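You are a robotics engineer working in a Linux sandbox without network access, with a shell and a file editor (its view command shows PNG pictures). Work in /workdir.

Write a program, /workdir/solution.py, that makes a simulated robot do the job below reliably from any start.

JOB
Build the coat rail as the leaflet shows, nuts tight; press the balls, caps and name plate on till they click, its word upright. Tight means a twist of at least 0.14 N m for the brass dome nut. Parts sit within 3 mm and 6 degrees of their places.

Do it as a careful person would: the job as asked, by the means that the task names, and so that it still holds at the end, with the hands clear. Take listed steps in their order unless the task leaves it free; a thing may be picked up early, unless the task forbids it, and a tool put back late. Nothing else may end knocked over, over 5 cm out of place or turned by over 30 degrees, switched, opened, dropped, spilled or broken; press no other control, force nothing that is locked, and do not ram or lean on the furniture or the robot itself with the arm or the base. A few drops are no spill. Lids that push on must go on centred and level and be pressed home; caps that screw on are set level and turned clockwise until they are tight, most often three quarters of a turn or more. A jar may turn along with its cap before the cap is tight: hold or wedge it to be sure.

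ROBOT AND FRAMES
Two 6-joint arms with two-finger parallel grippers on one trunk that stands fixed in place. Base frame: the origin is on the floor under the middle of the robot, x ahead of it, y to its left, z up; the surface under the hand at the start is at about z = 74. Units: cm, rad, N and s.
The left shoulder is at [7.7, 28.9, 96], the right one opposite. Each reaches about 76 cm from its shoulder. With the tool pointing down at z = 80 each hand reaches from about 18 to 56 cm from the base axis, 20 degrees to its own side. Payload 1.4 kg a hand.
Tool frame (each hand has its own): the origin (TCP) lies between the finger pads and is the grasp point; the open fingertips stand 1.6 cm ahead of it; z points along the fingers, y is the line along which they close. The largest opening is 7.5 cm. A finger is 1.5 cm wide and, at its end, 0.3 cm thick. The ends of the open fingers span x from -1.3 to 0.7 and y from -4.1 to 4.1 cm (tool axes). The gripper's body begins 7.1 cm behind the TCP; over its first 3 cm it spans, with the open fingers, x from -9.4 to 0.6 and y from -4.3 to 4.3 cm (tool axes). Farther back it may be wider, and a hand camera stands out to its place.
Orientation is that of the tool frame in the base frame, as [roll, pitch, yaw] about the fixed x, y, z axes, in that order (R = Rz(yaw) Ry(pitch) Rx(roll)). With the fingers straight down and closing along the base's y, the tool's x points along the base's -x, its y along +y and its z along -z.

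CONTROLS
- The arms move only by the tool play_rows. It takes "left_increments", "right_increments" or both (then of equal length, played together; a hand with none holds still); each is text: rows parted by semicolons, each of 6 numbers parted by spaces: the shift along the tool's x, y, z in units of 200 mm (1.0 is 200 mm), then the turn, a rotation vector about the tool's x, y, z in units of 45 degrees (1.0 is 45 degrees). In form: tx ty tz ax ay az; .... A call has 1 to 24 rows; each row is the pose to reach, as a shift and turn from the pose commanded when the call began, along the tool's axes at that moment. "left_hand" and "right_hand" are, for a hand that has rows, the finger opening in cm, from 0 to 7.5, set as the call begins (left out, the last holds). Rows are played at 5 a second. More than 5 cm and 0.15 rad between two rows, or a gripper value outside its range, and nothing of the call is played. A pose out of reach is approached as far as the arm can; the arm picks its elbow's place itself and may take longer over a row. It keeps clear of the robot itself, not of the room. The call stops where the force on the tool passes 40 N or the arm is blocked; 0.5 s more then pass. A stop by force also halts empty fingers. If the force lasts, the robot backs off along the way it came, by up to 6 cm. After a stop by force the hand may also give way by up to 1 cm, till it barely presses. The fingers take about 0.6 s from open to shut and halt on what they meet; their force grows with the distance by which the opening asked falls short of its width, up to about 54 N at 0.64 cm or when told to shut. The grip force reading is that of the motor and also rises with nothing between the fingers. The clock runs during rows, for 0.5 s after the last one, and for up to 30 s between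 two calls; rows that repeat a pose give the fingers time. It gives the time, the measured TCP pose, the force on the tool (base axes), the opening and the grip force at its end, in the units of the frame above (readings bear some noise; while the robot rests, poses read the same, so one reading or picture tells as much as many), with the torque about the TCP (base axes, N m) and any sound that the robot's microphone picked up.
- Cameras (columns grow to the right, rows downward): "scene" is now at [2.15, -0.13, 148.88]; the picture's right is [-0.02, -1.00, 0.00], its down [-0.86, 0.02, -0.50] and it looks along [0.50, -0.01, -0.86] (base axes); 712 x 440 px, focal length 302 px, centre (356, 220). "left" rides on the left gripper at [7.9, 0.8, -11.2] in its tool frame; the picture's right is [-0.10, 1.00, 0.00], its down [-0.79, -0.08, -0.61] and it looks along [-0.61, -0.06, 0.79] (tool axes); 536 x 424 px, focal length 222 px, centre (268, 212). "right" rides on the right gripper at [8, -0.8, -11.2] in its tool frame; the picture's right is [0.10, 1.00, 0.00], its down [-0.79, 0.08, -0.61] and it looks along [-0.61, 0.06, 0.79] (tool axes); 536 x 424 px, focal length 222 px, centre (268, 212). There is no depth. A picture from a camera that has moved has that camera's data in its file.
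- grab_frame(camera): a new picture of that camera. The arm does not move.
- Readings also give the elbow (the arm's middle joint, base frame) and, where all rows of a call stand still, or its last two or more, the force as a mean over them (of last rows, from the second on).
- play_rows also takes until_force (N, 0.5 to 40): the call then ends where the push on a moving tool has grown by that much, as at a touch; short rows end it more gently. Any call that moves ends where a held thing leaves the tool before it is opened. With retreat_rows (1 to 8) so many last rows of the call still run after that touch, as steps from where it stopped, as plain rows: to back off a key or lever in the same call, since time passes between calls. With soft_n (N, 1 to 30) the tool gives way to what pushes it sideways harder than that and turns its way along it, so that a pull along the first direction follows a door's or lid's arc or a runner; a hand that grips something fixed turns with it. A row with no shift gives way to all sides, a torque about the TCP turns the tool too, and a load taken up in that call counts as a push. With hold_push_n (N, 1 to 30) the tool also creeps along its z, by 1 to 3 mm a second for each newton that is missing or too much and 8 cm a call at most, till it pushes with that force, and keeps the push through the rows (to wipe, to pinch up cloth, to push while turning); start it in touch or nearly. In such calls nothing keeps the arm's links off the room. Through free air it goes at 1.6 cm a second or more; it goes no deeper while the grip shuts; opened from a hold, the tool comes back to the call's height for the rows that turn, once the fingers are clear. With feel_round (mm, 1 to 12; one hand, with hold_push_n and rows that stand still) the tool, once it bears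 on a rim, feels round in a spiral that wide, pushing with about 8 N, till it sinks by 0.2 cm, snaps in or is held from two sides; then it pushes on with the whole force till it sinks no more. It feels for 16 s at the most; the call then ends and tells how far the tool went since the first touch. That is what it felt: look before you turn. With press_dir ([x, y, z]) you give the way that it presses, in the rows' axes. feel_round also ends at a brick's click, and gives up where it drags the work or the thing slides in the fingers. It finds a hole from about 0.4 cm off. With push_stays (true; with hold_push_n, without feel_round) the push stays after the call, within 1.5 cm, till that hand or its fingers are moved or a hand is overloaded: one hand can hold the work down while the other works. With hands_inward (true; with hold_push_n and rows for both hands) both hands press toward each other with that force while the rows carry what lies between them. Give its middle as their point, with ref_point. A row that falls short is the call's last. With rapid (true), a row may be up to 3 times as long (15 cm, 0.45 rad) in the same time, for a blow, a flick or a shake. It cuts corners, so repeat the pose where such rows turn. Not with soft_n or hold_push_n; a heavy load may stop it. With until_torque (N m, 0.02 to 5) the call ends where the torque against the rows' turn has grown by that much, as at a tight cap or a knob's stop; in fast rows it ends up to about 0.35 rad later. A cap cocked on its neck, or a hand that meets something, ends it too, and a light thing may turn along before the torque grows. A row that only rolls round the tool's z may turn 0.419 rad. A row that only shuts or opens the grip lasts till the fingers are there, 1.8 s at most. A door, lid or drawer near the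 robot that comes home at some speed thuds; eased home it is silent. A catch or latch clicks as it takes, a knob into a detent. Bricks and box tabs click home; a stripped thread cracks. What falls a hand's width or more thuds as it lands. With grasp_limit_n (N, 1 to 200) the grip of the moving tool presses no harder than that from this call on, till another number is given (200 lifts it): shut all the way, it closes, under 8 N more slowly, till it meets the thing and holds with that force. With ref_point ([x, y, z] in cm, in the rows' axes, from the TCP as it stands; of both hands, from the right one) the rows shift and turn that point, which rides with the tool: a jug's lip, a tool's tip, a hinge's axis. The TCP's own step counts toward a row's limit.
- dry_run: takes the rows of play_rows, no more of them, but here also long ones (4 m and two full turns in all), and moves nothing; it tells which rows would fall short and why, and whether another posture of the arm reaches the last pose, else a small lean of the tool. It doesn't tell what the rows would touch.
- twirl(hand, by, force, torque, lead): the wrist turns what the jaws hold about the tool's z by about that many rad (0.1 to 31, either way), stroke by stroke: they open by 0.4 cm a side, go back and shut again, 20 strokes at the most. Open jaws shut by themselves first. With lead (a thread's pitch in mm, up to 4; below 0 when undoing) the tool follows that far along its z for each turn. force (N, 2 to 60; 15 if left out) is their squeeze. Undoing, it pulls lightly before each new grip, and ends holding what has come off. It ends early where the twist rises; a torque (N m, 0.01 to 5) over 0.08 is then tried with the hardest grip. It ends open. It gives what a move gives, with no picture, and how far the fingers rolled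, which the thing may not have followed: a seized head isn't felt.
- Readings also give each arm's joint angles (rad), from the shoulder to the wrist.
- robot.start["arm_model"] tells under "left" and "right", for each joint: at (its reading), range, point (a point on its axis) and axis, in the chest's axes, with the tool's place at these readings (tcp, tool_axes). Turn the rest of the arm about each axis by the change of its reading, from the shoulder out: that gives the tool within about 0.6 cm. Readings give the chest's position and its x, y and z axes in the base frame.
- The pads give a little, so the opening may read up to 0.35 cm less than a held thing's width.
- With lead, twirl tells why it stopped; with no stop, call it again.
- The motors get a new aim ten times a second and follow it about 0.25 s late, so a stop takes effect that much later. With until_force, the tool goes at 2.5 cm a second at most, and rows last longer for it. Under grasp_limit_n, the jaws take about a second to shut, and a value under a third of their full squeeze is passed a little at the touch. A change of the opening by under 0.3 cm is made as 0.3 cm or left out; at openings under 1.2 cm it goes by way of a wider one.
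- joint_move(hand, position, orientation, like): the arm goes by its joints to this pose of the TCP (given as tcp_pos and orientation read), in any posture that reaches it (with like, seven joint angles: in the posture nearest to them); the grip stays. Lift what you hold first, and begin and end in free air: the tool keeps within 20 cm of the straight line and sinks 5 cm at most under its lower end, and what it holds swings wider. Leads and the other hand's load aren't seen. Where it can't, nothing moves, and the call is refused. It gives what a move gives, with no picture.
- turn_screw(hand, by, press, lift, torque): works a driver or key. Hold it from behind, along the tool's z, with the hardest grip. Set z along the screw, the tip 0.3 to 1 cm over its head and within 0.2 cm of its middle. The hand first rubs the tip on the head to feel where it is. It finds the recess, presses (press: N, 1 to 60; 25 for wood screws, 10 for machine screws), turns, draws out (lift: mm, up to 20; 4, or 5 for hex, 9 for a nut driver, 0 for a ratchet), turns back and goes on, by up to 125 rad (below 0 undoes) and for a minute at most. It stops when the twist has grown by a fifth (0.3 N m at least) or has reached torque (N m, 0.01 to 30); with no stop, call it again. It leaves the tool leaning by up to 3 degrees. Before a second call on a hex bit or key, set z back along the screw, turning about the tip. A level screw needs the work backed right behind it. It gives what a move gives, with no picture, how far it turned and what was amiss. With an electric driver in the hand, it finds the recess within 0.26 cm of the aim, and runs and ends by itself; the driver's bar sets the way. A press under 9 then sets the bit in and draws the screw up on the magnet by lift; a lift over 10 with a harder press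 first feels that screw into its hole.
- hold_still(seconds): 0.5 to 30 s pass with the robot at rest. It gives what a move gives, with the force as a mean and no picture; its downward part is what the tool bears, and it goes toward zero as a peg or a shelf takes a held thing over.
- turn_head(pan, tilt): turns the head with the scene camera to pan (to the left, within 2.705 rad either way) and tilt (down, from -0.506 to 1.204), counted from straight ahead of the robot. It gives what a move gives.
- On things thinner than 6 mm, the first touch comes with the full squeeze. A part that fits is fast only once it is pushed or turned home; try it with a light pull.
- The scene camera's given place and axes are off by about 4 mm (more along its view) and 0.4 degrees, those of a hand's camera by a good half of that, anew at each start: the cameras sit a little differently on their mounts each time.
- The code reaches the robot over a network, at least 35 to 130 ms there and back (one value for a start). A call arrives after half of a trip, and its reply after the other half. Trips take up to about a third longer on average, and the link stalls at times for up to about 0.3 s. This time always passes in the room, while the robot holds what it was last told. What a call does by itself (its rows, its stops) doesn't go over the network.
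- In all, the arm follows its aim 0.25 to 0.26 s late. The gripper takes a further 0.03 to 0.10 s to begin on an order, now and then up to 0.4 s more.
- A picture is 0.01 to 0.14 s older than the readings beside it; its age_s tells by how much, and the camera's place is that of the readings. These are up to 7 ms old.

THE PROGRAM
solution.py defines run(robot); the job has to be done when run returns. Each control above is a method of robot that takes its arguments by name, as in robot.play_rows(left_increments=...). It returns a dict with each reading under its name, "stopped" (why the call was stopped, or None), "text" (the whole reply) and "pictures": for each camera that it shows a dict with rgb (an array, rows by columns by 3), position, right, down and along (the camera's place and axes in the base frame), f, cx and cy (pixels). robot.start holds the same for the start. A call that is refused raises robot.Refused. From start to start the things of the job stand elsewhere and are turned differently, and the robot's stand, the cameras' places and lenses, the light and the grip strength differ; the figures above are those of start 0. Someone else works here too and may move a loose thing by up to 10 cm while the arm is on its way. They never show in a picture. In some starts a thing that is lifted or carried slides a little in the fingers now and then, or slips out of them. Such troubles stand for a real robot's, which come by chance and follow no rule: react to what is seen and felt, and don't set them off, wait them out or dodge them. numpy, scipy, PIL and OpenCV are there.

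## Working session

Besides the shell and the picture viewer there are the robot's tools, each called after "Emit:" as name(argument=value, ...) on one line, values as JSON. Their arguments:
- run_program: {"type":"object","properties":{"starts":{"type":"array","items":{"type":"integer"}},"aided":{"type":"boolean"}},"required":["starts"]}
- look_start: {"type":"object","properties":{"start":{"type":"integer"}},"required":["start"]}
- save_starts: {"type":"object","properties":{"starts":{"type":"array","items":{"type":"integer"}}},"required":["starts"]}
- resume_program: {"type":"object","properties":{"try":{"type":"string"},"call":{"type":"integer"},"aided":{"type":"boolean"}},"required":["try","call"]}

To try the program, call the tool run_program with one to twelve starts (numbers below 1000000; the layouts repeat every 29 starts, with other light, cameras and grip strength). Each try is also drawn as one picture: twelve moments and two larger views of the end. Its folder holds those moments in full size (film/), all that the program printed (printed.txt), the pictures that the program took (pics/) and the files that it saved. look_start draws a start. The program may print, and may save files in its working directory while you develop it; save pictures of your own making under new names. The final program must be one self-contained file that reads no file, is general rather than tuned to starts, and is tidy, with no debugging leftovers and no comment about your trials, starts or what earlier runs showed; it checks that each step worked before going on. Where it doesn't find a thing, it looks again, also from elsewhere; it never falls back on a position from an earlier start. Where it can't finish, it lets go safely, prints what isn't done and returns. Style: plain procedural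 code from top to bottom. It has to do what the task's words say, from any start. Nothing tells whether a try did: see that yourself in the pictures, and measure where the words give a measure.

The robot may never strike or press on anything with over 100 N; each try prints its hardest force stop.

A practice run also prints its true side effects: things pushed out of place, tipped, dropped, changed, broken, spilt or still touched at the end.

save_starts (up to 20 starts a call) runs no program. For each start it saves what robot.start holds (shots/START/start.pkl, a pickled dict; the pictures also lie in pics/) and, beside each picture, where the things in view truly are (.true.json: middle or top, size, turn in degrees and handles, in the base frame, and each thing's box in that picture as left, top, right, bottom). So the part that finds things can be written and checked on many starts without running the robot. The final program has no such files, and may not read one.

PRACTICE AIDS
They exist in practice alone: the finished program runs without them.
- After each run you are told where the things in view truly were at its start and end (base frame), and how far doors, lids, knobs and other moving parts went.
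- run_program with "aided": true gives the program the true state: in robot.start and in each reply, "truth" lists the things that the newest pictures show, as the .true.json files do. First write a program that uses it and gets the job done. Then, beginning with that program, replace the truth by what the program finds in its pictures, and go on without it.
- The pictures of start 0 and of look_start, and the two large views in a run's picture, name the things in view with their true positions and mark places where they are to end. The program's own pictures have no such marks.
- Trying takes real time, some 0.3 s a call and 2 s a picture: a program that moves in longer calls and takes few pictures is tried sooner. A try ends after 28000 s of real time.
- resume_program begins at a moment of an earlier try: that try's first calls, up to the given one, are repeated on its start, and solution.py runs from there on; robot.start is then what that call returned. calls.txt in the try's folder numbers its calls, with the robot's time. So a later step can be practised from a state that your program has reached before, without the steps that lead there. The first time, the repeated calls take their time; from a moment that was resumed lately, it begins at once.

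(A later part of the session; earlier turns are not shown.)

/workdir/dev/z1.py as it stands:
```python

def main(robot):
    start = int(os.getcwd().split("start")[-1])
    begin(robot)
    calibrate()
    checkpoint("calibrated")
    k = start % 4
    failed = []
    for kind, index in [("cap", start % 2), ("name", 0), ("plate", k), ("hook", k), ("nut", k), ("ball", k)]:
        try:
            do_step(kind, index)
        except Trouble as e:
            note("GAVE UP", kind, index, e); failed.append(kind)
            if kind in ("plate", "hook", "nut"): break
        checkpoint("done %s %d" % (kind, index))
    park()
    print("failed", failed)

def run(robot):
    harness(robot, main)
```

Emit:
run_program(starts=[10,11,12,13,14,15,16,17,18,19], aided=true)

```text
start 10: the program ran to its end; ended at 1362 s after 1093 calls; force stops 0; side effects: none; picture: runs/028_start10/film.png
truly, at the start (base frame, cm): red back plate middle [42.7, 15.9, 75.7], turned -91.0 degrees; swan neck hook middle [80.1, 47.1, 77.3], turned -48.0 degrees; yellow back plate middle [42.9, 29.9, 75.7], turned -91.0 degrees; swan neck hook middle [38.8, 45.2, 77.3], turned 123.0 degrees; green back plate middle [42.6, 8.9, 75.7], turned -91.0 degrees; swan neck hook middle [55.1, 56.6, 77.3], turned 38.0 degrees; blue back plate middle [42.8, 22.9, 75.7], turned -91.0 degrees; swan neck hook middle [42.1, 53.9, 77.3], turned 105.0 degrees; brass dome nut middle [53.6, -21.9, 75.7], turned -54.0 degrees; white ball middle [40.2, 2.6, 75.1], turned 165.0 degrees; brass dome nut middle [70.2, -22.1, 74.9], turned -1.0 degrees; white ball middle [61.2, -30.0, 75.9], turned 12.0 degrees; brass dome nut middle [45.1, -10.3, 74.9], turned -163.0 degrees; white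 ball middle [47.7, 4.9, 75.2], turned -146.0 degrees; brass dome nut middle [42.4, -33.2, 74.9], turned 87.0 degrees; white ball middle [44.9, 8.8, 76.9], turned -45.0 degrees
truly, at the end (base frame, cm): red back plate middle [42.7, 15.9, 75.7], turned -91.0 degrees; swan neck hook middle [80.1, 47.1, 77.3], turned -48.0 degrees; yellow back plate middle [42.9, 29.9, 75.7], turned -91.0 degrees; swan neck hook middle [58.2, 8.6, 80.3], turned -91.0 degrees; green back plate middle [59.7, 8.5, 76.8], turned -90.0 degrees; swan neck hook middle [55.1, 56.6, 77.3], turned 38.0 degrees; blue back plate middle [42.8, 22.9, 75.7], turned -91.0 degrees; swan neck hook middle [42.1, 53.9, 77.3], turned 105.0 degrees; brass dome nut middle [53.6, -22.0, 75.7], turned -54.0 degrees; white ball middle [40.2, 2.6, 75.1], turned 165.0 degrees; brass dome nut middle [70.2, -22.1, 74.9], turned -1.0 degrees; white ball middle [61.2, -30.0, 75.9], turned 12.0 degrees; brass dome nut middle [60.9, 8.5, 78.3], turned -89.0 degrees; white ball middle [36.9, -49.3, 75.1], turned -27.0 degrees; brass dome nut middle [42.4, -33.2, 74.9], turned 87.0 degrees; white ball middle [56.6, 8.6, 84.0], turned 6.0 degrees
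failed []

start 11: the program ran to its end; ended at 773 s after 484 calls; force stops 0; side effects: none; picture: runs/028_start11/film.png
truly, at the start (base frame, cm): red back plate middle [32.8, 14.7, 75.7], turned -92.0 degrees; swan neck hook middle [55.9, 53.1, 77.3], turned -99.0 degrees; yellow back plate middle [33.2, 28.7, 75.7], turned -92.0 degrees; swan neck hook middle [45.9, 64.0, 77.3], turned 33.0 degrees; green back plate middle [32.5, 7.7, 75.7], turned -92.0 degrees; swan neck hook middle [35.3, 61.9, 77.3], turned 90.0 degrees; blue back plate middle [33.0, 21.7, 75.7], turned -92.0 degrees; swan neck hook middle [42.9, 49.8, 77.3], turned 15.0 degrees; brass dome nut middle [47.9, -7.0, 74.9], turned 146.0 degrees; white ball middle [58.7, -0.1, 75.0], turned -68.0 degrees; brass dome nut middle [64.3, -7.0, 74.9], turned 157.0 degrees; white ball middle [25.8, 0.0, 75.0], turned 15.0 degrees; brass dome nut middle [30.7, -2.8, 75.8], turned -57.0 degrees; white ball middle [32.8, -10.6, 75.0], turned 109.0 degrees; brass dome nut middle [35.0, -21.5, 74.8], turned -100.0 degrees; white ball middle [29.9, 1.8, 75.1], turned 156.0 degrees
truly, at the end (base frame, cm): red back plate middle [32.8, 14.7, 75.7], turned -92.0 degrees; swan neck hook middle [55.9, 53.1, 77.3], turned -99.0 degrees; yellow back plate middle [33.2, 28.7, 75.7], turned -92.0 degrees; swan neck hook middle [45.9, 64.0, 77.3], turned 33.0 degrees; green back plate middle [32.5, 7.7, 75.7], turned -92.0 degrees; swan neck hook middle [35.3, 61.9, 77.3], turned 90.0 degrees; blue back plate middle [49.6, 5.4, 76.8], turned -90.0 degrees; swan neck hook middle [48.1, 5.5, 80.3], turned -90.0 degrees; white ball middle [46.4, 5.5, 84.0], turned -99.0 degrees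; brass dome nut middle [64.3, -7.0, 74.9], turned 157.0 degrees; white ball middle [25.8, 0.0, 75.0], turned 15.0 degrees; brass dome nut middle [40.8, 20.1, 74.9], turned 121.0 degrees; white ball middle [32.8, -10.6, 75.0], turned 109.0 degrees; brass dome nut middle [35.0, -21.5, 74.8], turned -100.0 degrees; white ball middle [29.9, 1.8, 75.1], turned 156.0 degrees; copper cover cap middle [52.5, -22.0, 76.3], turned -83.0 degrees
failed []

start 12: the program ran to its end; ended at 774 s after 491 calls; force stops 0; side effects: none; picture: runs/028_start12/film.png
truly, at the start (base frame, cm): red back plate middle [31.5, 27.2, 75.7], turned -89.0 degrees; swan neck hook middle [33.5, 65.0, 77.3], turned 29.0 degrees; yellow back plate middle [31.1, 41.2, 75.7], turned -89.0 degrees; swan neck hook middle [54.3, 59.6, 77.3], turned 94.0 degrees; green back plate middle [31.6, 20.2, 75.7], turned -89.0 degrees; swan neck hook middle [31.3, 76.9, 77.3], turned 96.0 degrees; blue back plate middle [31.3, 34.2, 75.7], turned -89.0 degrees; swan neck hook middle [45.0, 67.8, 77.3], turned 10.0 degrees; brass dome nut middle [50.3, 4.6, 74.9], turned 136.0 degrees; white ball middle [61.2, -12.0, 75.9], turned -62.0 degrees; brass dome nut middle [50.7, -19.4, 74.9], turned 8.0 degrees; white ball middle [41.7, -3.0, 75.9], turned 109.0 degrees; brass dome nut middle [29.3, -15.3, 74.9], turned 37.0 degrees; white ball middle [57.5, 23.7, 75.0], turned -113.0 degrees; brass dome nut middle [31.4, -5.2, 74.9], turned -4.0 degrees; white ball middle [39.7, 25.4, 75.0], turned 8.0 degrees
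truly, at the end (base frame, cm): red back plate middle [49.7, 44.5, 76.8], turned -90.0 degrees; swan neck hook middle [33.5, 65.0, 77.3], turned 29.0 degrees; yellow back plate middle [31.1, 41.2, 75.7], turned -89.0 degrees; swan neck hook middle [48.1, 44.6, 80.3], turned -90.0 degrees; green back plate middle [31.6, 20.2, 75.7], turned -89.0 degrees; swan neck hook middle [31.3, 76.9, 77.3], turned 96.0 degrees; blue back plate middle [31.3, 34.2, 75.7], turned -89.0 degrees; swan neck hook middle [45.0, 67.8, 77.3], turned 10.0 degrees; brass dome nut middle [50.8, 44.5, 78.3], turned -111.0 degrees; white ball middle [61.2, -12.0, 75.9], turned -62.0 degrees; brass dome nut middle [50.7, -19.4, 74.9], turned 8.0 degrees; white ball middle [41.7, -3.0, 75.9], turned 109.0 degrees; brass dome nut middle [29.3, -15.3, 74.9], turned 37.0 degrees; white ball middle [57.5, 23.7, 75.0], turned -113.0 degrees; brass dome nut middle [31.4, -5.2, 74.9], turned -4.0 degrees; white ball middle [46.5, 44.6, 84.0], turned 99.0 degrees
failed []

start 13: the program ran to its end; ended at 795 s after 524 calls; force stops 0; side effects: none; picture: runs/028_start13/film.png
truly, at the start (base frame, cm): red back plate middle [30.9, 21.3, 75.7], turned -89.0 degrees; swan neck hook middle [39.3, 45.0, 77.3], turned 164.0 degrees; yellow back plate middle [30.6, 35.3, 75.7], turned -89.0 degrees; swan neck hook middle [30.5, 69.2, 77.3], turned -46.0 degrees; green back plate middle [31.0, 14.3, 75.7], turned -89.0 degrees; swan neck hook middle [70.0, 53.3, 77.3], turned -84.0 degrees; blue back plate middle [30.8, 28.3, 75.7], turned -89.0 degrees; swan neck hook middle [47.5, 55.6, 77.3], turned 19.0 degrees; brass dome nut middle [36.3, 12.9, 75.1], turned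 -46.0 degrees; white ball middle [36.4, -30.7, 75.0], turned 10.0 degrees; brass dome nut middle [26.1, -4.8, 74.9], turned -23.0 degrees; white ball middle [34.4, -0.2, 75.0], turned 111.0 degrees; brass dome nut middle [36.4, 3.9, 74.9], turned -169.0 degrees; white ball middle [29.6, 2.4, 75.0], turned 25.0 degrees; brass dome nut middle [47.1, -4.4, 75.3], turned -160.0 degrees; white ball middle [34.6, -16.3, 75.9], turned 40.0 degrees
truly, at the end (base frame, cm): red back plate middle [30.5, 21.3, 75.7], turned -86.0 degrees; swan neck hook middle [48.0, 26.5, 80.3], turned -89.0 degrees; yellow back plate middle [49.6, 26.5, 76.8], turned -90.0 degrees; swan neck hook middle [30.5, 69.2, 77.3], turned -46.0 degrees; green back plate middle [31.0, 14.3, 75.7], turned -89.0 degrees; swan neck hook middle [70.0, 53.3, 77.3], turned -84.0 degrees; blue back plate middle [30.8, 28.3, 75.7], turned -89.0 degrees; swan neck hook middle [47.5, 55.6, 77.3], turned 19.0 degrees; brass dome nut middle [50.8, 26.5, 78.3], turned -11.0 degrees; white ball middle [36.4, -30.7, 75.0], turned 10.0 degrees; brass dome nut middle [26.1, -4.8, 74.9], turned -23.0 degrees; white ball middle [46.4, 26.5, 84.0], turned -159.0 degrees; brass dome nut middle [36.4, 3.9, 74.9], turned -169.0 degrees; white ball middle [29.6, 2.4, 75.0], turned 25.0 degrees; brass dome nut middle [47.1, -4.4, 75.3], turned -160.0 degrees; white ball middle [34.6, -16.3, 75.9], turned 40.0 degrees
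failed []

start 14: the program ran to its end; ended at 969 s after 666 calls; force stops 0; side effects: none; picture: runs/028_start14/film.png
truly, at the start (base frame, cm): red back plate middle [33.7, 16.0, 75.7], turned -92.0 degrees; swan neck hook middle [40.9, 44.4, 77.3], turned 131.0 degrees; yellow back plate middle [34.1, 30.0, 75.7], turned -92.0 degrees; swan neck hook middle [53.8, 46.2, 77.3], turned -160.0 degrees; green back plate middle [33.5, 9.0, 75.7], turned -92.0 degrees; swan neck hook middle [62.9, 32.1, 77.3], turned -162.0 degrees; blue back plate middle [33.9, 23.0, 75.7], turned -92.0 degrees; swan neck hook middle [49.1, 61.7, 77.3], turned -151.0 degrees; brass dome nut middle [40.9, -8.2, 75.1], turned 100.0 degrees; white ball middle [33.5, -25.8, 75.0], turned 108.0 degrees; brass dome nut middle [25.1, -0.8, 74.9], turned 110.0 degrees; white ball middle [30.7, -12.3, 75.0], turned -57.0 degrees; brass dome nut middle [55.3, -9.8, 74.9], turned -38.0 degrees; white ball middle [31.4, -7.8, 75.1], turned 149.0 degrees; brass dome nut middle [59.3, 10.9, 74.9], turned 162.0 degrees; white ball middle [25.3, -14.0, 75.0], turned 137.0 degrees
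truly, at the end (base frame, cm): red back plate middle [33.7, 16.0, 75.7], turned -92.0 degrees; swan neck hook middle [40.9, 44.4, 77.3], turned 131.0 degrees; yellow back plate middle [34.1, 30.0, 75.7], turned -92.0 degrees; swan neck hook middle [53.8, 46.2, 77.3], turned -160.0 degrees; green back plate middle [49.6, 8.5, 76.8], turned -90.0 degrees; swan neck hook middle [48.1, 8.5, 80.3], turned -90.0 degrees; blue back plate middle [33.9, 23.0, 75.7], turned -92.0 degrees; swan neck hook middle [49.1, 61.7, 77.3], turned -151.0 degrees; brass dome nut middle [40.9, -8.2, 75.1], turned 99.0 degrees; white ball middle [33.5, -25.8, 75.0], turned 108.0 degrees; brass dome nut middle [25.1, -0.8, 74.9], turned 110.0 degrees; white ball middle [30.7, -12.3, 75.0], turned -57.0 degrees; brass dome nut middle [55.3, -9.8, 74.9], turned -38.0 degrees; white ball middle [46.5, 8.5, 84.0], turned 9.0 degrees; brass dome nut middle [50.8, 8.5, 78.3], turned -116.0 degrees; white ball middle [25.3, -14.0, 75.0], turned 137.0 degrees
failed []

start 15: the program ran to its end; ended at 914 s after 645 calls; force stops 0; side effects: none; picture: runs/028_start15/film.png
truly, at the start (base frame, cm): red back plate middle [25.3, 24.3, 75.7], turned -90.0 degrees; swan neck hook middle [57.1, 48.9, 77.3], turned 93.0 degrees; yellow back plate middle [25.2, 38.3, 75.7], turned -90.0 degrees; swan neck hook middle [28.9, 49.9, 77.3], turned 70.0 degrees; green back plate middle [25.3, 17.3, 75.7], turned -90.0 degrees; swan neck hook middle [39.4, 53.1, 77.3], turned 72.0 degrees; blue back plate middle [25.3, 31.3, 75.7], turned -90.0 degrees; swan neck hook middle [63.4, 53.8, 77.3], turned 98.0 degrees; brass dome nut middle [53.7, 11.3, 74.9], turned -41.0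 degrees; white ball middle [31.4, 0.9, 75.0], turned 6.0 degrees; brass dome nut middle [57.3, -17.4, 74.9], turned 138.0 degrees; white ball middle [39.6, -27.0, 75.0], turned -119.0 degrees; brass dome nut middle [38.1, -19.2, 75.7], turned 26.0 degrees; white ball middle [57.0, -1.6, 75.0], turned 63.0 degrees; brass dome nut middle [25.3, 22.8, 76.7], turned 148.0 degrees; white ball middle [39.3, -5.5, 75.1], turned -176.0 degrees
truly, at the end (base frame, cm): red back plate middle [25.3, 24.3, 75.7], turned -90.0 degrees; swan neck hook middle [43.1, 5.6, 80.3], turned -91.0 degrees; yellow back plate middle [25.2, 38.3, 75.7], turned -90.0 degrees; swan neck hook middle [28.9, 49.9, 77.3], turned 70.0 degrees; green back plate middle [25.3, 17.3, 75.7], turned -90.0 degrees; swan neck hook middle [39.4, 53.1, 77.3], turned 72.0 degrees; blue back plate middle [44.6, 5.6, 76.8], turned 91.0 degrees; swan neck hook middle [63.4, 53.8, 77.3], turned 98.0 degrees; brass dome nut middle [45.8, 5.5, 78.3], turned 133.0 degrees; white ball middle [41.5, 5.6, 84.0], turned 96.0 degrees; brass dome nut middle [57.3, -17.4, 74.9], turned 138.0 degrees; white ball middle [39.6, -27.0, 75.0], turned -119.0 degrees; brass dome nut middle [38.1, -19.2, 75.7], turned 26.0 degrees; white ball middle [57.0, -1.6, 75.0], turned 63.0 degrees; brass dome nut middle [25.3, 22.8, 76.7], turned 148.0 degrees; white ball middle [39.3, -5.5, 75.1], turned -176.0 degrees
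failed []

start 16: the program ran to its end; ended at 738 s after 483 calls; force stops 0; side effects: none; picture: runs/028_start16/film.png
truly, at the start (base frame, cm): red back plate middle [31.2, 21.0, 75.7], turned -101.0 degrees; swan neck hook middle [42.7, 58.6, 77.3], turned 155.0 degrees; yellow back plate middle [33.9, 34.8, 75.7], turned -101.0 degrees; swan neck hook middle [59.2, 57.1, 77.3], turned 110.0 degrees; green back plate middle [29.9, 14.2, 75.7], turned -101.0 degrees; swan neck hook middle [33.9, 67.2, 77.3], turned 132.0 degrees; blue back plate middle [32.5, 27.9, 75.7], turned -101.0 degrees; swan neck hook middle [29.6, 55.4, 77.3], turned -162.0 degrees; brass dome nut middle [30.5, 15.3, 76.7], turned -10.0 degrees; white ball middle [57.9, 5.2, 75.0], turned 55.0 degrees; brass dome nut middle [27.3, -2.4, 74.9], turned -175.0 degrees; white ball middle [50.1, -1.9, 75.0], turned 115.0 degrees; brass dome nut middle [61.4, -12.8, 74.9], turned 98.0 degrees; white ball middle [33.3, 3.5, 75.0], turned -112.0 degrees; brass dome nut middle [36.2, -19.1, 75.7], turned 73.0 degrees; white ball middle [34.7, -23.6, 75.0], turned -114.0 degrees
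truly, at the end (base frame, cm): red back plate middle [49.6, 39.4, 76.8], turned -90.0 degrees; swan neck hook middle [42.7, 58.6, 77.3], turned 155.0 degrees; yellow back plate middle [33.9, 34.8, 75.7], turned -101.0 degrees; swan neck hook middle [48.1, 39.5, 80.3], turned -90.0 degrees; green back plate middle [29.9, 14.2, 75.7], turned -101.0 degrees; swan neck hook middle [33.9, 67.2, 77.3], turned 132.0 degrees; blue back plate middle [32.5, 27.9, 75.7], turned -101.0 degrees; swan neck hook middle [29.6, 55.4, 77.3], turned -162.0 degrees; brass dome nut middle [50.8, 39.5, 78.3], turned 37.0 degrees; white ball middle [57.9, 5.2, 75.0], turned 55.0 degrees; brass dome nut middle [27.3, -2.4, 74.9], turned -175.0 degrees; white ball middle [50.1, -1.9, 75.0], turned 115.0 degrees; brass dome nut middle [61.4, -12.8, 74.9], turned 98.0 degrees; white ball middle [46.5, 39.5, 84.0], turned -73.0 degrees; brass dome nut middle [36.2, -19.1, 75.7], turned 73.0 degrees; white ball middle [34.7, -23.6, 75.0], turned -114.0 degrees
failed []

start 17: the program ran to its end; ended at 1088 s after 860 calls; force stops 0; side effects: none; picture: runs/028_start17/film.png
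truly, at the start (base frame, cm): red back plate middle [34.6, 12.3, 75.7], turned -93.0 degrees; yellow back plate middle [35.3, 26.3, 75.7], turned -93.0 degrees; swan neck hook middle [32.2, 41.3, 77.3], turned -13.0 degrees; green back plate middle [34.2, 5.4, 75.7], turned -93.0 degrees; swan neck hook middle [39.7, 42.6, 77.3], turned 176.0 degrees; blue back plate middle [34.9, 19.3, 75.7], turned -93.0 degrees; swan neck hook middle [44.6, 51.1, 77.3], turned 99.0 degrees; brass dome nut middle [31.2, -7.3, 74.9], turned 155.0 degrees; white ball middle [26.5, -10.3, 75.0], turned -19.0 degrees; brass dome nut middle [43.6, -18.8, 75.7], turned -31.0 degrees; white ball middle [31.3, -17.0, 75.0], turned -155.0 degrees; brass dome nut middle [52.9, -9.7, 74.9], turned -11.0 degrees; white ball middle [43.2, -10.2, 75.0], turned 110.0 degrees; brass dome nut middle [24.5, 2.7, 74.9], turned -35.0 degrees; white ball middle [36.4, 2.5, 76.6], turned -75.0 degrees; copper cover cap middle [51.0, -25.1, 76.3], turned -86.0 degrees
truly, at the end (base frame, cm): red back plate middle [34.6, 12.3, 75.7], turned -93.0 degrees; swan neck hook middle [55.2, 64.2, 77.3], turned -113.0 degrees; yellow back plate middle [49.6, 21.4, 76.8], turned -90.0 degrees; swan neck hook middle [32.2, 41.3, 77.3], turned -13.0 degrees; green back plate middle [34.2, 5.4, 75.7], turned -93.0 degrees; swan neck hook middle [48.1, 21.4, 80.3], turned -90.0 degrees; blue back plate middle [34.9, 19.3, 75.7], turned -93.0 degrees; swan neck hook middle [44.6, 51.1, 77.3], turned 99.0 degrees; brass dome nut middle [31.2, -7.3, 74.9], turned 155.0 degrees; white ball middle [26.5, -10.3, 75.0], turned -19.0 degrees; brass dome nut middle [43.6, -18.8, 75.7], turned -31.0 degrees; white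 ball middle [31.3, -17.0, 75.0], turned -155.0 degrees; brass dome nut middle [50.8, 21.5, 78.3], turned -153.0 degrees; white ball middle [43.2, -10.2, 75.0], turned 110.0 degrees; brass dome nut middle [24.5, 2.7, 74.9], turned -35.0 degrees; white ball middle [46.5, 21.4, 84.0], turned 4.0 degrees
failed []

start 18: the program ran to its end; ended at 694 s after 446 calls; force stops 0; side effects: none; picture: runs/028_start18/film.png
truly, at the start (base frame, cm): red back plate middle [29.2, 23.8, 75.7], turned -89.0 degrees; swan neck hook middle [53.8, 56.5, 77.3], turned 103.0 degrees; yellow back plate middle [29.0, 37.7, 75.7], turned -89.0 degrees; swan neck hook middle [29.1, 46.9, 77.3], turned -99.0 degrees; green back plate middle [29.2, 16.8, 75.7], turned -89.0 degrees; blue back plate middle [29.1, 30.7, 75.7], turned -89.0 degrees; brass dome nut middle [57.4, 2.5, 74.9], turned 169.0 degrees; white ball middle [50.9, -17.7, 75.9], turned 109.0 degrees; brass dome nut middle [36.9, -4.4, 75.7], turned -164.0 degrees; white ball middle [40.7, -24.1, 75.0], turned -74.0 degrees; brass dome nut middle [46.6, -23.3, 74.9], turned -24.0 degrees; white ball middle [40.4, -14.7, 75.9], turned -126.0 degrees; brass dome nut middle [21.4, 12.7, 75.1], turned 129.0 degrees; white ball middle [48.4, 0.4, 75.0], turned -91.0 degrees; copper cover cap middle [44.3, -16.1, 76.3], turned -90.0 degrees; copper cover cap middle [49.9, -4.9, 76.3], turned -90.0 degrees
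truly, at the end (base frame, cm): red back plate middle [29.2, 23.8, 75.7], turned -89.0 degrees; swan neck hook middle [53.8, 56.5, 77.3], turned 103.0 degrees; yellow back plate middle [29.0, 37.7, 75.7], turned -89.0 degrees; swan neck hook middle [43.1, 18.5, 80.3], turned -90.0 degrees; green back plate middle [44.6, 18.5, 76.8], turned -90.0 degrees; swan neck hook middle [34.0, 64.3, 77.3], turned 45.0 degrees; blue back plate middle [29.1, 30.7, 75.7], turned -89.0 degrees; swan neck hook middle [26.0, 54.3, 77.3], turned 83.0 degrees; brass dome nut middle [45.8, 18.5, 78.3], turned 100.0 degrees; white ball middle [50.9, -17.7, 75.9], turned 109.0 degrees; brass dome nut middle [36.9, -4.4, 75.7], turned -164.0 degrees; white ball middle [40.7, -24.1, 75.0], turned -74.0 degrees; brass dome nut middle [46.6, -23.3, 74.9], turned -24.0 degrees; white ball middle [40.4, -14.7, 75.9], turned -126.0 degrees; brass dome nut middle [21.4, 12.7, 75.1], turned 129.0 degrees; white ball middle [41.5, 18.5, 84.0], turned 10.0 degrees
failed []

start 19: the program ran to its end; ended at 1250 s after 1111 calls; force stops 0; side effects: none; picture: runs/028_start19/film.png
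truly, at the start (base frame, cm): red back plate middle [33.3, 18.2, 75.7], turned -81.0 degrees; yellow back plate middle [31.0, 32.0, 75.7], turned -81.0 degrees; swan neck hook middle [42.1, 49.1, 77.3], turned 101.0 degrees; green back plate middle [34.4, 11.3, 75.7], turned -81.0 degrees; swan neck hook middle [67.7, 40.0, 77.3], turned 6.0 degrees; blue back plate middle [32.1, 25.1, 75.7], turned -81.0 degrees; swan neck hook middle [29.9, 45.8, 77.3], turned 98.0 degrees; brass dome nut middle [27.5, -15.1, 74.9], turned -46.0 degrees; white ball middle [26.1, 0.3, 75.0], turned 150.0 degrees; brass dome nut middle [39.1, 15.0, 75.1], turned -161.0 degrees; white ball middle [58.5, -24.3, 75.9], turned 116.0 degrees; brass dome nut middle [54.2, -26.1, 75.7], turned -25.0 degrees; white ball middle [35.4, -3.3, 75.0], turned 76.0 degrees; brass dome nut middle [61.6, 3.4, 74.9], turned -91.0 degrees; white ball middle [37.4, 4.9, 75.0], turned -43.0 degrees; copper cover cap middle [50.0, -29.0, 76.3], turned -92.0 degrees
truly, at the end (base frame, cm): red back plate middle [33.3, 18.2, 75.7], turned -81.0 degrees; swan neck hook middle [39.3, 56.8, 77.3], turned -13.0 degrees; yellow back plate middle [31.0, 32.0, 75.7], turned -81.0 degrees; swan neck hook middle [42.1, 49.1, 77.3], turned 101.0 degrees; green back plate middle [34.4, 11.3, 75.7], turned -81.0 degrees; swan neck hook middle [48.0, 0.5, 80.3], turned -89.0 degrees; blue back plate middle [49.6, 0.5, 76.8], turned -90.0 degrees; swan neck hook middle [29.9, 45.8, 77.3], turned 98.0 degrees; brass dome nut middle [27.5, -15.1, 74.9], turned -46.0 degrees; white ball middle [26.1, 0.3, 75.0], turned 150.0 degrees; brass dome nut middle [39.1, 15.0, 75.1], turned -161.0 degrees; white ball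 middle [58.5, -24.3, 75.9], turned 116.0 degrees; brass dome nut middle [54.2, -26.1, 75.7], turned -25.0 degrees; white ball middle [35.4, -3.3, 75.0], turned 76.0 degrees; brass dome nut middle [50.8, 0.5, 78.3], turned -53.0 degrees; white ball middle [46.4, 0.4, 84.0], turned 47.0 degrees
failed []
```

```bash
cd /workdir
cd runs; for s in 10 11 12 13 14 15 16 17 18 19; do echo "== $s: $(grep -h 'TROUBLE\|ASIDE\|FAILED\|GAVE\|left the tool\|blocked\|out of reach' 028_start$s/log.txt | cut -c1-110 | sed 's/>> play_rows//; s/stopped in row//' | tr '\n' ';') hovers: $(grep -h 'CHECKPOINT hover' 028_start$s/log.txt | awk '{printf "%s ", substr($5,1,2)}') $(tail -1 028_start$s/log.txt)"; done; grep -h -B1 "heard" 028_start*/log.txt | grep -v "^--" | paste - - | cut -c1-60,100-230 | head -5; grep -h "heard" 028_start*/log.txt | sed 's/.*heard//' | cut -c1-30 | sort | uniq -c
```

```text
== 10: [398 471] ASIDE ball [44.433  8.876 77.063];[1016 1262] TROUBLE the ball does not go on; hovers: ca na na na pl ho nu ba ba ba ba  [1093 1362] END cpu 71 real 1856
== 11:  hovers: ca na pl ho nu ba  [484 773] END cpu 70 real 1034
== 12: [93 170]     {} [' 4 (left hand): the held thing left the tool; the commanded pose i;[94 172] TROUBLE the cap has slipped; hovers: ca na pl ho nu ba  [491 774] END cpu 67 real 1002
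== 13: [326 454]     {} [' 7 (left hand): the held thing left the tool; the commanded pose ;[326 456] TROUBLE the arm was stopped on its way; hovers: ca na pl ho nu ba  [524 795] END cpu 68 real 1055
== 14:  hovers: ca na pl ho nu ba ba  [666 969] END cpu 65 real 1235
== 15: [493 687]     {'rapid': True, 'until_torque': 0.14, 'left_hand': 0.0} [' 7 (left han; hovers: ca na na pl ho nu ba ba  [645 914] END cpu 56 real 1287
== 16: [341 488] TROUBLE a nut has moved; hovers: ca na pl ho nu ba  [483 738] END cpu 63 real 987
== 17: [375 407] TROUBLE the name does not go on; hovers: ca na na na na na pl ho nu ba  [860 1088] END cpu 62 real 1463
== 18:  hovers: ca na pl ho nu ba  [446 694] END cpu 56 real 957
== 19: [410 383] TROUBLE the cap does not go on;[411 383]     {} [' 4 (right hand): the held thing left the tool; the commanded pose;[634 624] TROUBLE the plate is not held fit for its seat; hovers: ca ca ca na na pl pl pl ho nu ba  [1111 1250] END cpu 70 real 1810
[132 209]    push [-0.243  0.099 -0.225] F [-3.7 -0.2 18.7] 9]    >> play_rows {} ['heard: snap']
[380 435]    push [-0.046 -0.068 -0.46 ] F [-1.6  3.3 10.3] 5]    >> play_rows {} ['heard: snap']
[1081 1341]    push [-0.054  0.304 -0.39 ] F [-6.8  2.3 24.341]    >> play_rows {} ['heard: snap']
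[172 269]    push [ 0.004 -0.042 -0.063] F [-0.9 -1.2 12.1] 9]    >> play_rows {} ['heard: snap']
[223 338]    push [-0.079 -0.006 -0.314] F [-0.2 -0.9 20.4] 8]    >> play_rows {} ['heard: snap']
     30 : snap']
```

```bash
cd /workdir/runs; cat > ../dev/lg.sh <<'E'
#!/bin/bash
# lg.sh RUN from to : compact log excerpt (calls)
awk -v a=$2 -v b=$3 '{c=substr($1,2)+0} c>=a&&c<=b' /workdir/runs/$1/log.txt | sed -E 's/ T \[[^]]*\]//; s/([0-9]\.[0-9]{2})[0-9]/\1/g; s/  +/ /g; s/\[ /[/g; s/ \]/]/g; s/^\[([0-9]+) [0-9]+\]/\1/; s/ cpu.*//' | awk -v n=${4:-4} '/ work /{k++; if(k%n!=1&&n>1) next} !/ work /{k=0} {print}' | cut -c1-150
E
chmod +x ../dev/lg.sh; grep -h "CHECKPOINT hover" 028_start1[079]/log.txt | awk '{printf "%s %s; ", $1,$5}'; echo; ../dev/lg.sh 028_start17 170 290 5 | grep -v "held"
```

```text
[121 cap; [177 name; [247 name; [355 name; [463 plate; [545 hook; [605 nut; [827 ball; [878 ball; [938 ball; [1065 ball; [118 cap; [171 name; [239 name; [324 name; [422 name; [510 name; [600 plate; [650 hook; [728 nut; [840 ball; [101 cap; [187 cap; [311 cap; [470 name; [575 name; [679 plate; [735 plate; [792 plate; [870 hook; [924 nut; [1086 ball; 
171 hover [-0.09 0.05 0.53] [-0.01 -0.17 -0.00] 0.41 yaw 90 pitch -19
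171 CHECKPOINT hover name 0 call 171
172 work 0 0.20 [-0.10 -0.00 0.44] F [0.6 0. -0.5] gap 2.49
178 push [-0.07 -0.12 0.11] F [1.8 2.4 8.6] gap 2.49
179 push [-0.09 -0.1 0.06] F [-1.5 2.3 11.1] gap 2.49
180 push [-0.11 -0.11 0.03] F [-1.6 3.8 13.1] gap 2.49
181 push [-0.12 -0.09 0.01] F [0. 4.3 16.] gap 2.49
182 push [-0.12 -0.08 -0.02] F [-1.9 4. 16.4] gap 2.49
183 push [-0.14 -0.1 -0.07] F [-2.6 6. 20.3] gap 2.49
184 push [-0.14 -0.12 -0.17] F [-1.6 5.7 22.] gap 2.52
185 push [-0.15 -0.13 -0.22] F [-3.2 6.7 23.5] gap 2.52
186 push [-0.17 -0.12 -0.25] F [-0.7 6.2 24.7] gap 2.52
187 push [-0.21 -0.13 -0.34] F [-2.1 5.4 24.8] gap 2.52
190 work 0 0.20 [-0.07 -0.29 -0.14] F [-1. -0.2 4.4] gap 2.52
195 work 4 0.33 [-0.05 -0.37 -0.23] F [1. 1.7 6.7] gap 2.52
200 work 8 0.46 [0.03 -0.38 -0.23] F [-2.7 2.2 5.2] gap 2.52
205 work 13 0.38 [0.02 -0.28 -0.22] F [-0.4 -0.1 3.4] gap 2.52
210 work 16 0.64 [0.01 -0.36 -0.26] F [0.9 1.6 6.2] gap 2.52
215 work 21 0.48 [-0.06 -0.39 -0.24] F [2.4 3.7 7.] gap 2.52
219 push [0.07 -0.15 -0.37] F [0.5 -0.2 8.] gap 2.52
220 push [0.02 -0.24 -0.42] F [0.2 0.8 10.1] gap 2.52
221 push [0.00 -0.30 -0.44] F [-0.9 2.4 13.4] gap 2.52
222 push [-0.02 -0.36 -0.45] F [0. 3.8 17.3] gap 2.52
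223 push [-0.03 -0.35 -0.46] F [-0.4 2.5 17.3] gap 2.52
224 push [-0.04 -0.37 -0.50] F [-0.7 4.3 21.9] gap 2.52
225 push [-0.05 -0.37 -0.54] F [-2.4 6. 24.5] gap 2.52
226 push [-0.18 -0.41 -0.66] F [-0.4 5.4 25.4] gap 2.52
227 push [-0.18 -0.42 -0.67] F [-2.8 7.2 25.8] gap 2.52
228 push [-0.30 -0.39 -0.76] F [-2.1 5.9 28.4] gap 2.52
233 hover [-0.05 0.02 1.73] [0.00 0.01 -0.02] 0.43 yaw 91 pitch -21
235 hover [-0.02 0.15 1.65] [-0.02 -0.16 0.00] 0.35 yaw 91 pitch -20
237 hover [0.03 0.04 0.84] [-0.01 -0.10 -0.01] 0.46 yaw 90 pitch -21
239 hover [0.10 -0.00 0.80] [-0.02 -0.15 -0.02] 0.42 yaw 90 pitch -20
239 CHECKPOINT hover name 0 call 239
240 work 0 0.20 [-0.01 -0.02 0.58] F [-0.3 -0.3 -0.2] gap 2.52
245 work 0 1.20 [-0.06 -0.17 -0.09] F [0.6 0.4 2.4] gap 2.52
249 push [0.00 -0.39 -0.32] F [-1. 2.9 6.8] gap 2.52
250 push [-0.01 -0.41 -0.37] F [-0.1 4. 9.5] gap 2.52
251 push [-0.01 -0.39 -0.40] F [-1. 4.7 10.3] gap 2.52
252 push [-0.04 -0.38 -0.48] F [-1.8 4.1 10.9] gap 2.52
253 push [-0.04 -0.39 -0.52] F [-1.9 3.8 16.8] gap 2.52
254 push [-0.03 -0.36 -0.59] F [-1.3 3.4 18.4] gap 2.52
255 push [-0.05 -0.39 -0.60] F [-0.6 5.7 21.6] gap 2.52
256 push [-0.10 -0.43 -0.65] F [-1.7 6.6 24.] gap 2.52
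257 push [-0.12 -0.43 -0.66] F [-2.1 6.6 26.2] gap 2.52
258 push [-0.15 -0.41 -0.68] F [-2.1 8.1 28.] gap 2.52
261 work 1 0.00 [0.02 -0.51 -0.01] F [-1.5 1.8 3.9] gap 2.52
266 work 5 0.13 [-0.03 -0.39 -0.06] F [-2.1 0.8 4.3] gap 2.52
271 work 9 0.26 [-0.08 -0.60 -0.05] F [-2. 6.1 9.5] gap 2.52
276 work 13 0.23 [0.00 -0.45 -0.05] F [-0.5 1.1 5.4] gap 2.52
281 work 18 0.15 [0.02 -0.54 -0.04] F [-1.9 4.9 8.] gap 2.52
286 work 22 0.28 [-0.05 -0.32 -0.08] F [0.1 0.7 5.] gap 2.52
```

```bash
cd /workdir; ls dev; wc -l dev/m[0-9]*.py
```

```text
big0.pkl
build.sh
crops.py
d_head.py
dv.py
e1.py
e2.py
e3.py
e4.py
e5.py
e6.py
fit.py
fx.pkl
k0.py
lg.sh
lib.py
m1_base.py
m1b_shapes.py
m2_vision.py
m3_calib.py
m4_colour.py
m5_fit.py
m6_scene.py
m7_space.py
m8_examine.py
m90_plan.py
m91_handle.py
m92_seat.py
m93_run.py
old
ortho.py
pba.py
sfm.py
shp.py
sv.py
t1.py
t10.py
t11.py
t12.py
t13.py
t14.py
t15.py
t16.py
t17.py
t18.py
t19.py
t2.py
t20.py
t21.py
t22.py
t23.py
t24.py
t25.py
t26.py
t27.py
t3.py
t4.py
t5.py
t6.py
t7.py
t8.py
t9.py
x0.py
x1.py
x2.py
x3.py
x4.py
x5.py
y1.py
y2.py
y3.py
y4.py
y5.py
y6.py
z1.py
  280 dev/m1_base.py
   83 dev/m1b_shapes.py
   69 dev/m2_vision.py
  152 dev/m3_calib.py
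   44 dev/m4_colour.py
  113 dev/m5_fit.py
  211 dev/m6_scene.py
  246 dev/m7_space.py
  126 dev/m8_examine.py
  224 dev/m90_plan.py
  215 dev/m91_handle.py
  225 dev/m92_seat.py
   75 dev/m93_run.py
 2063 total
```

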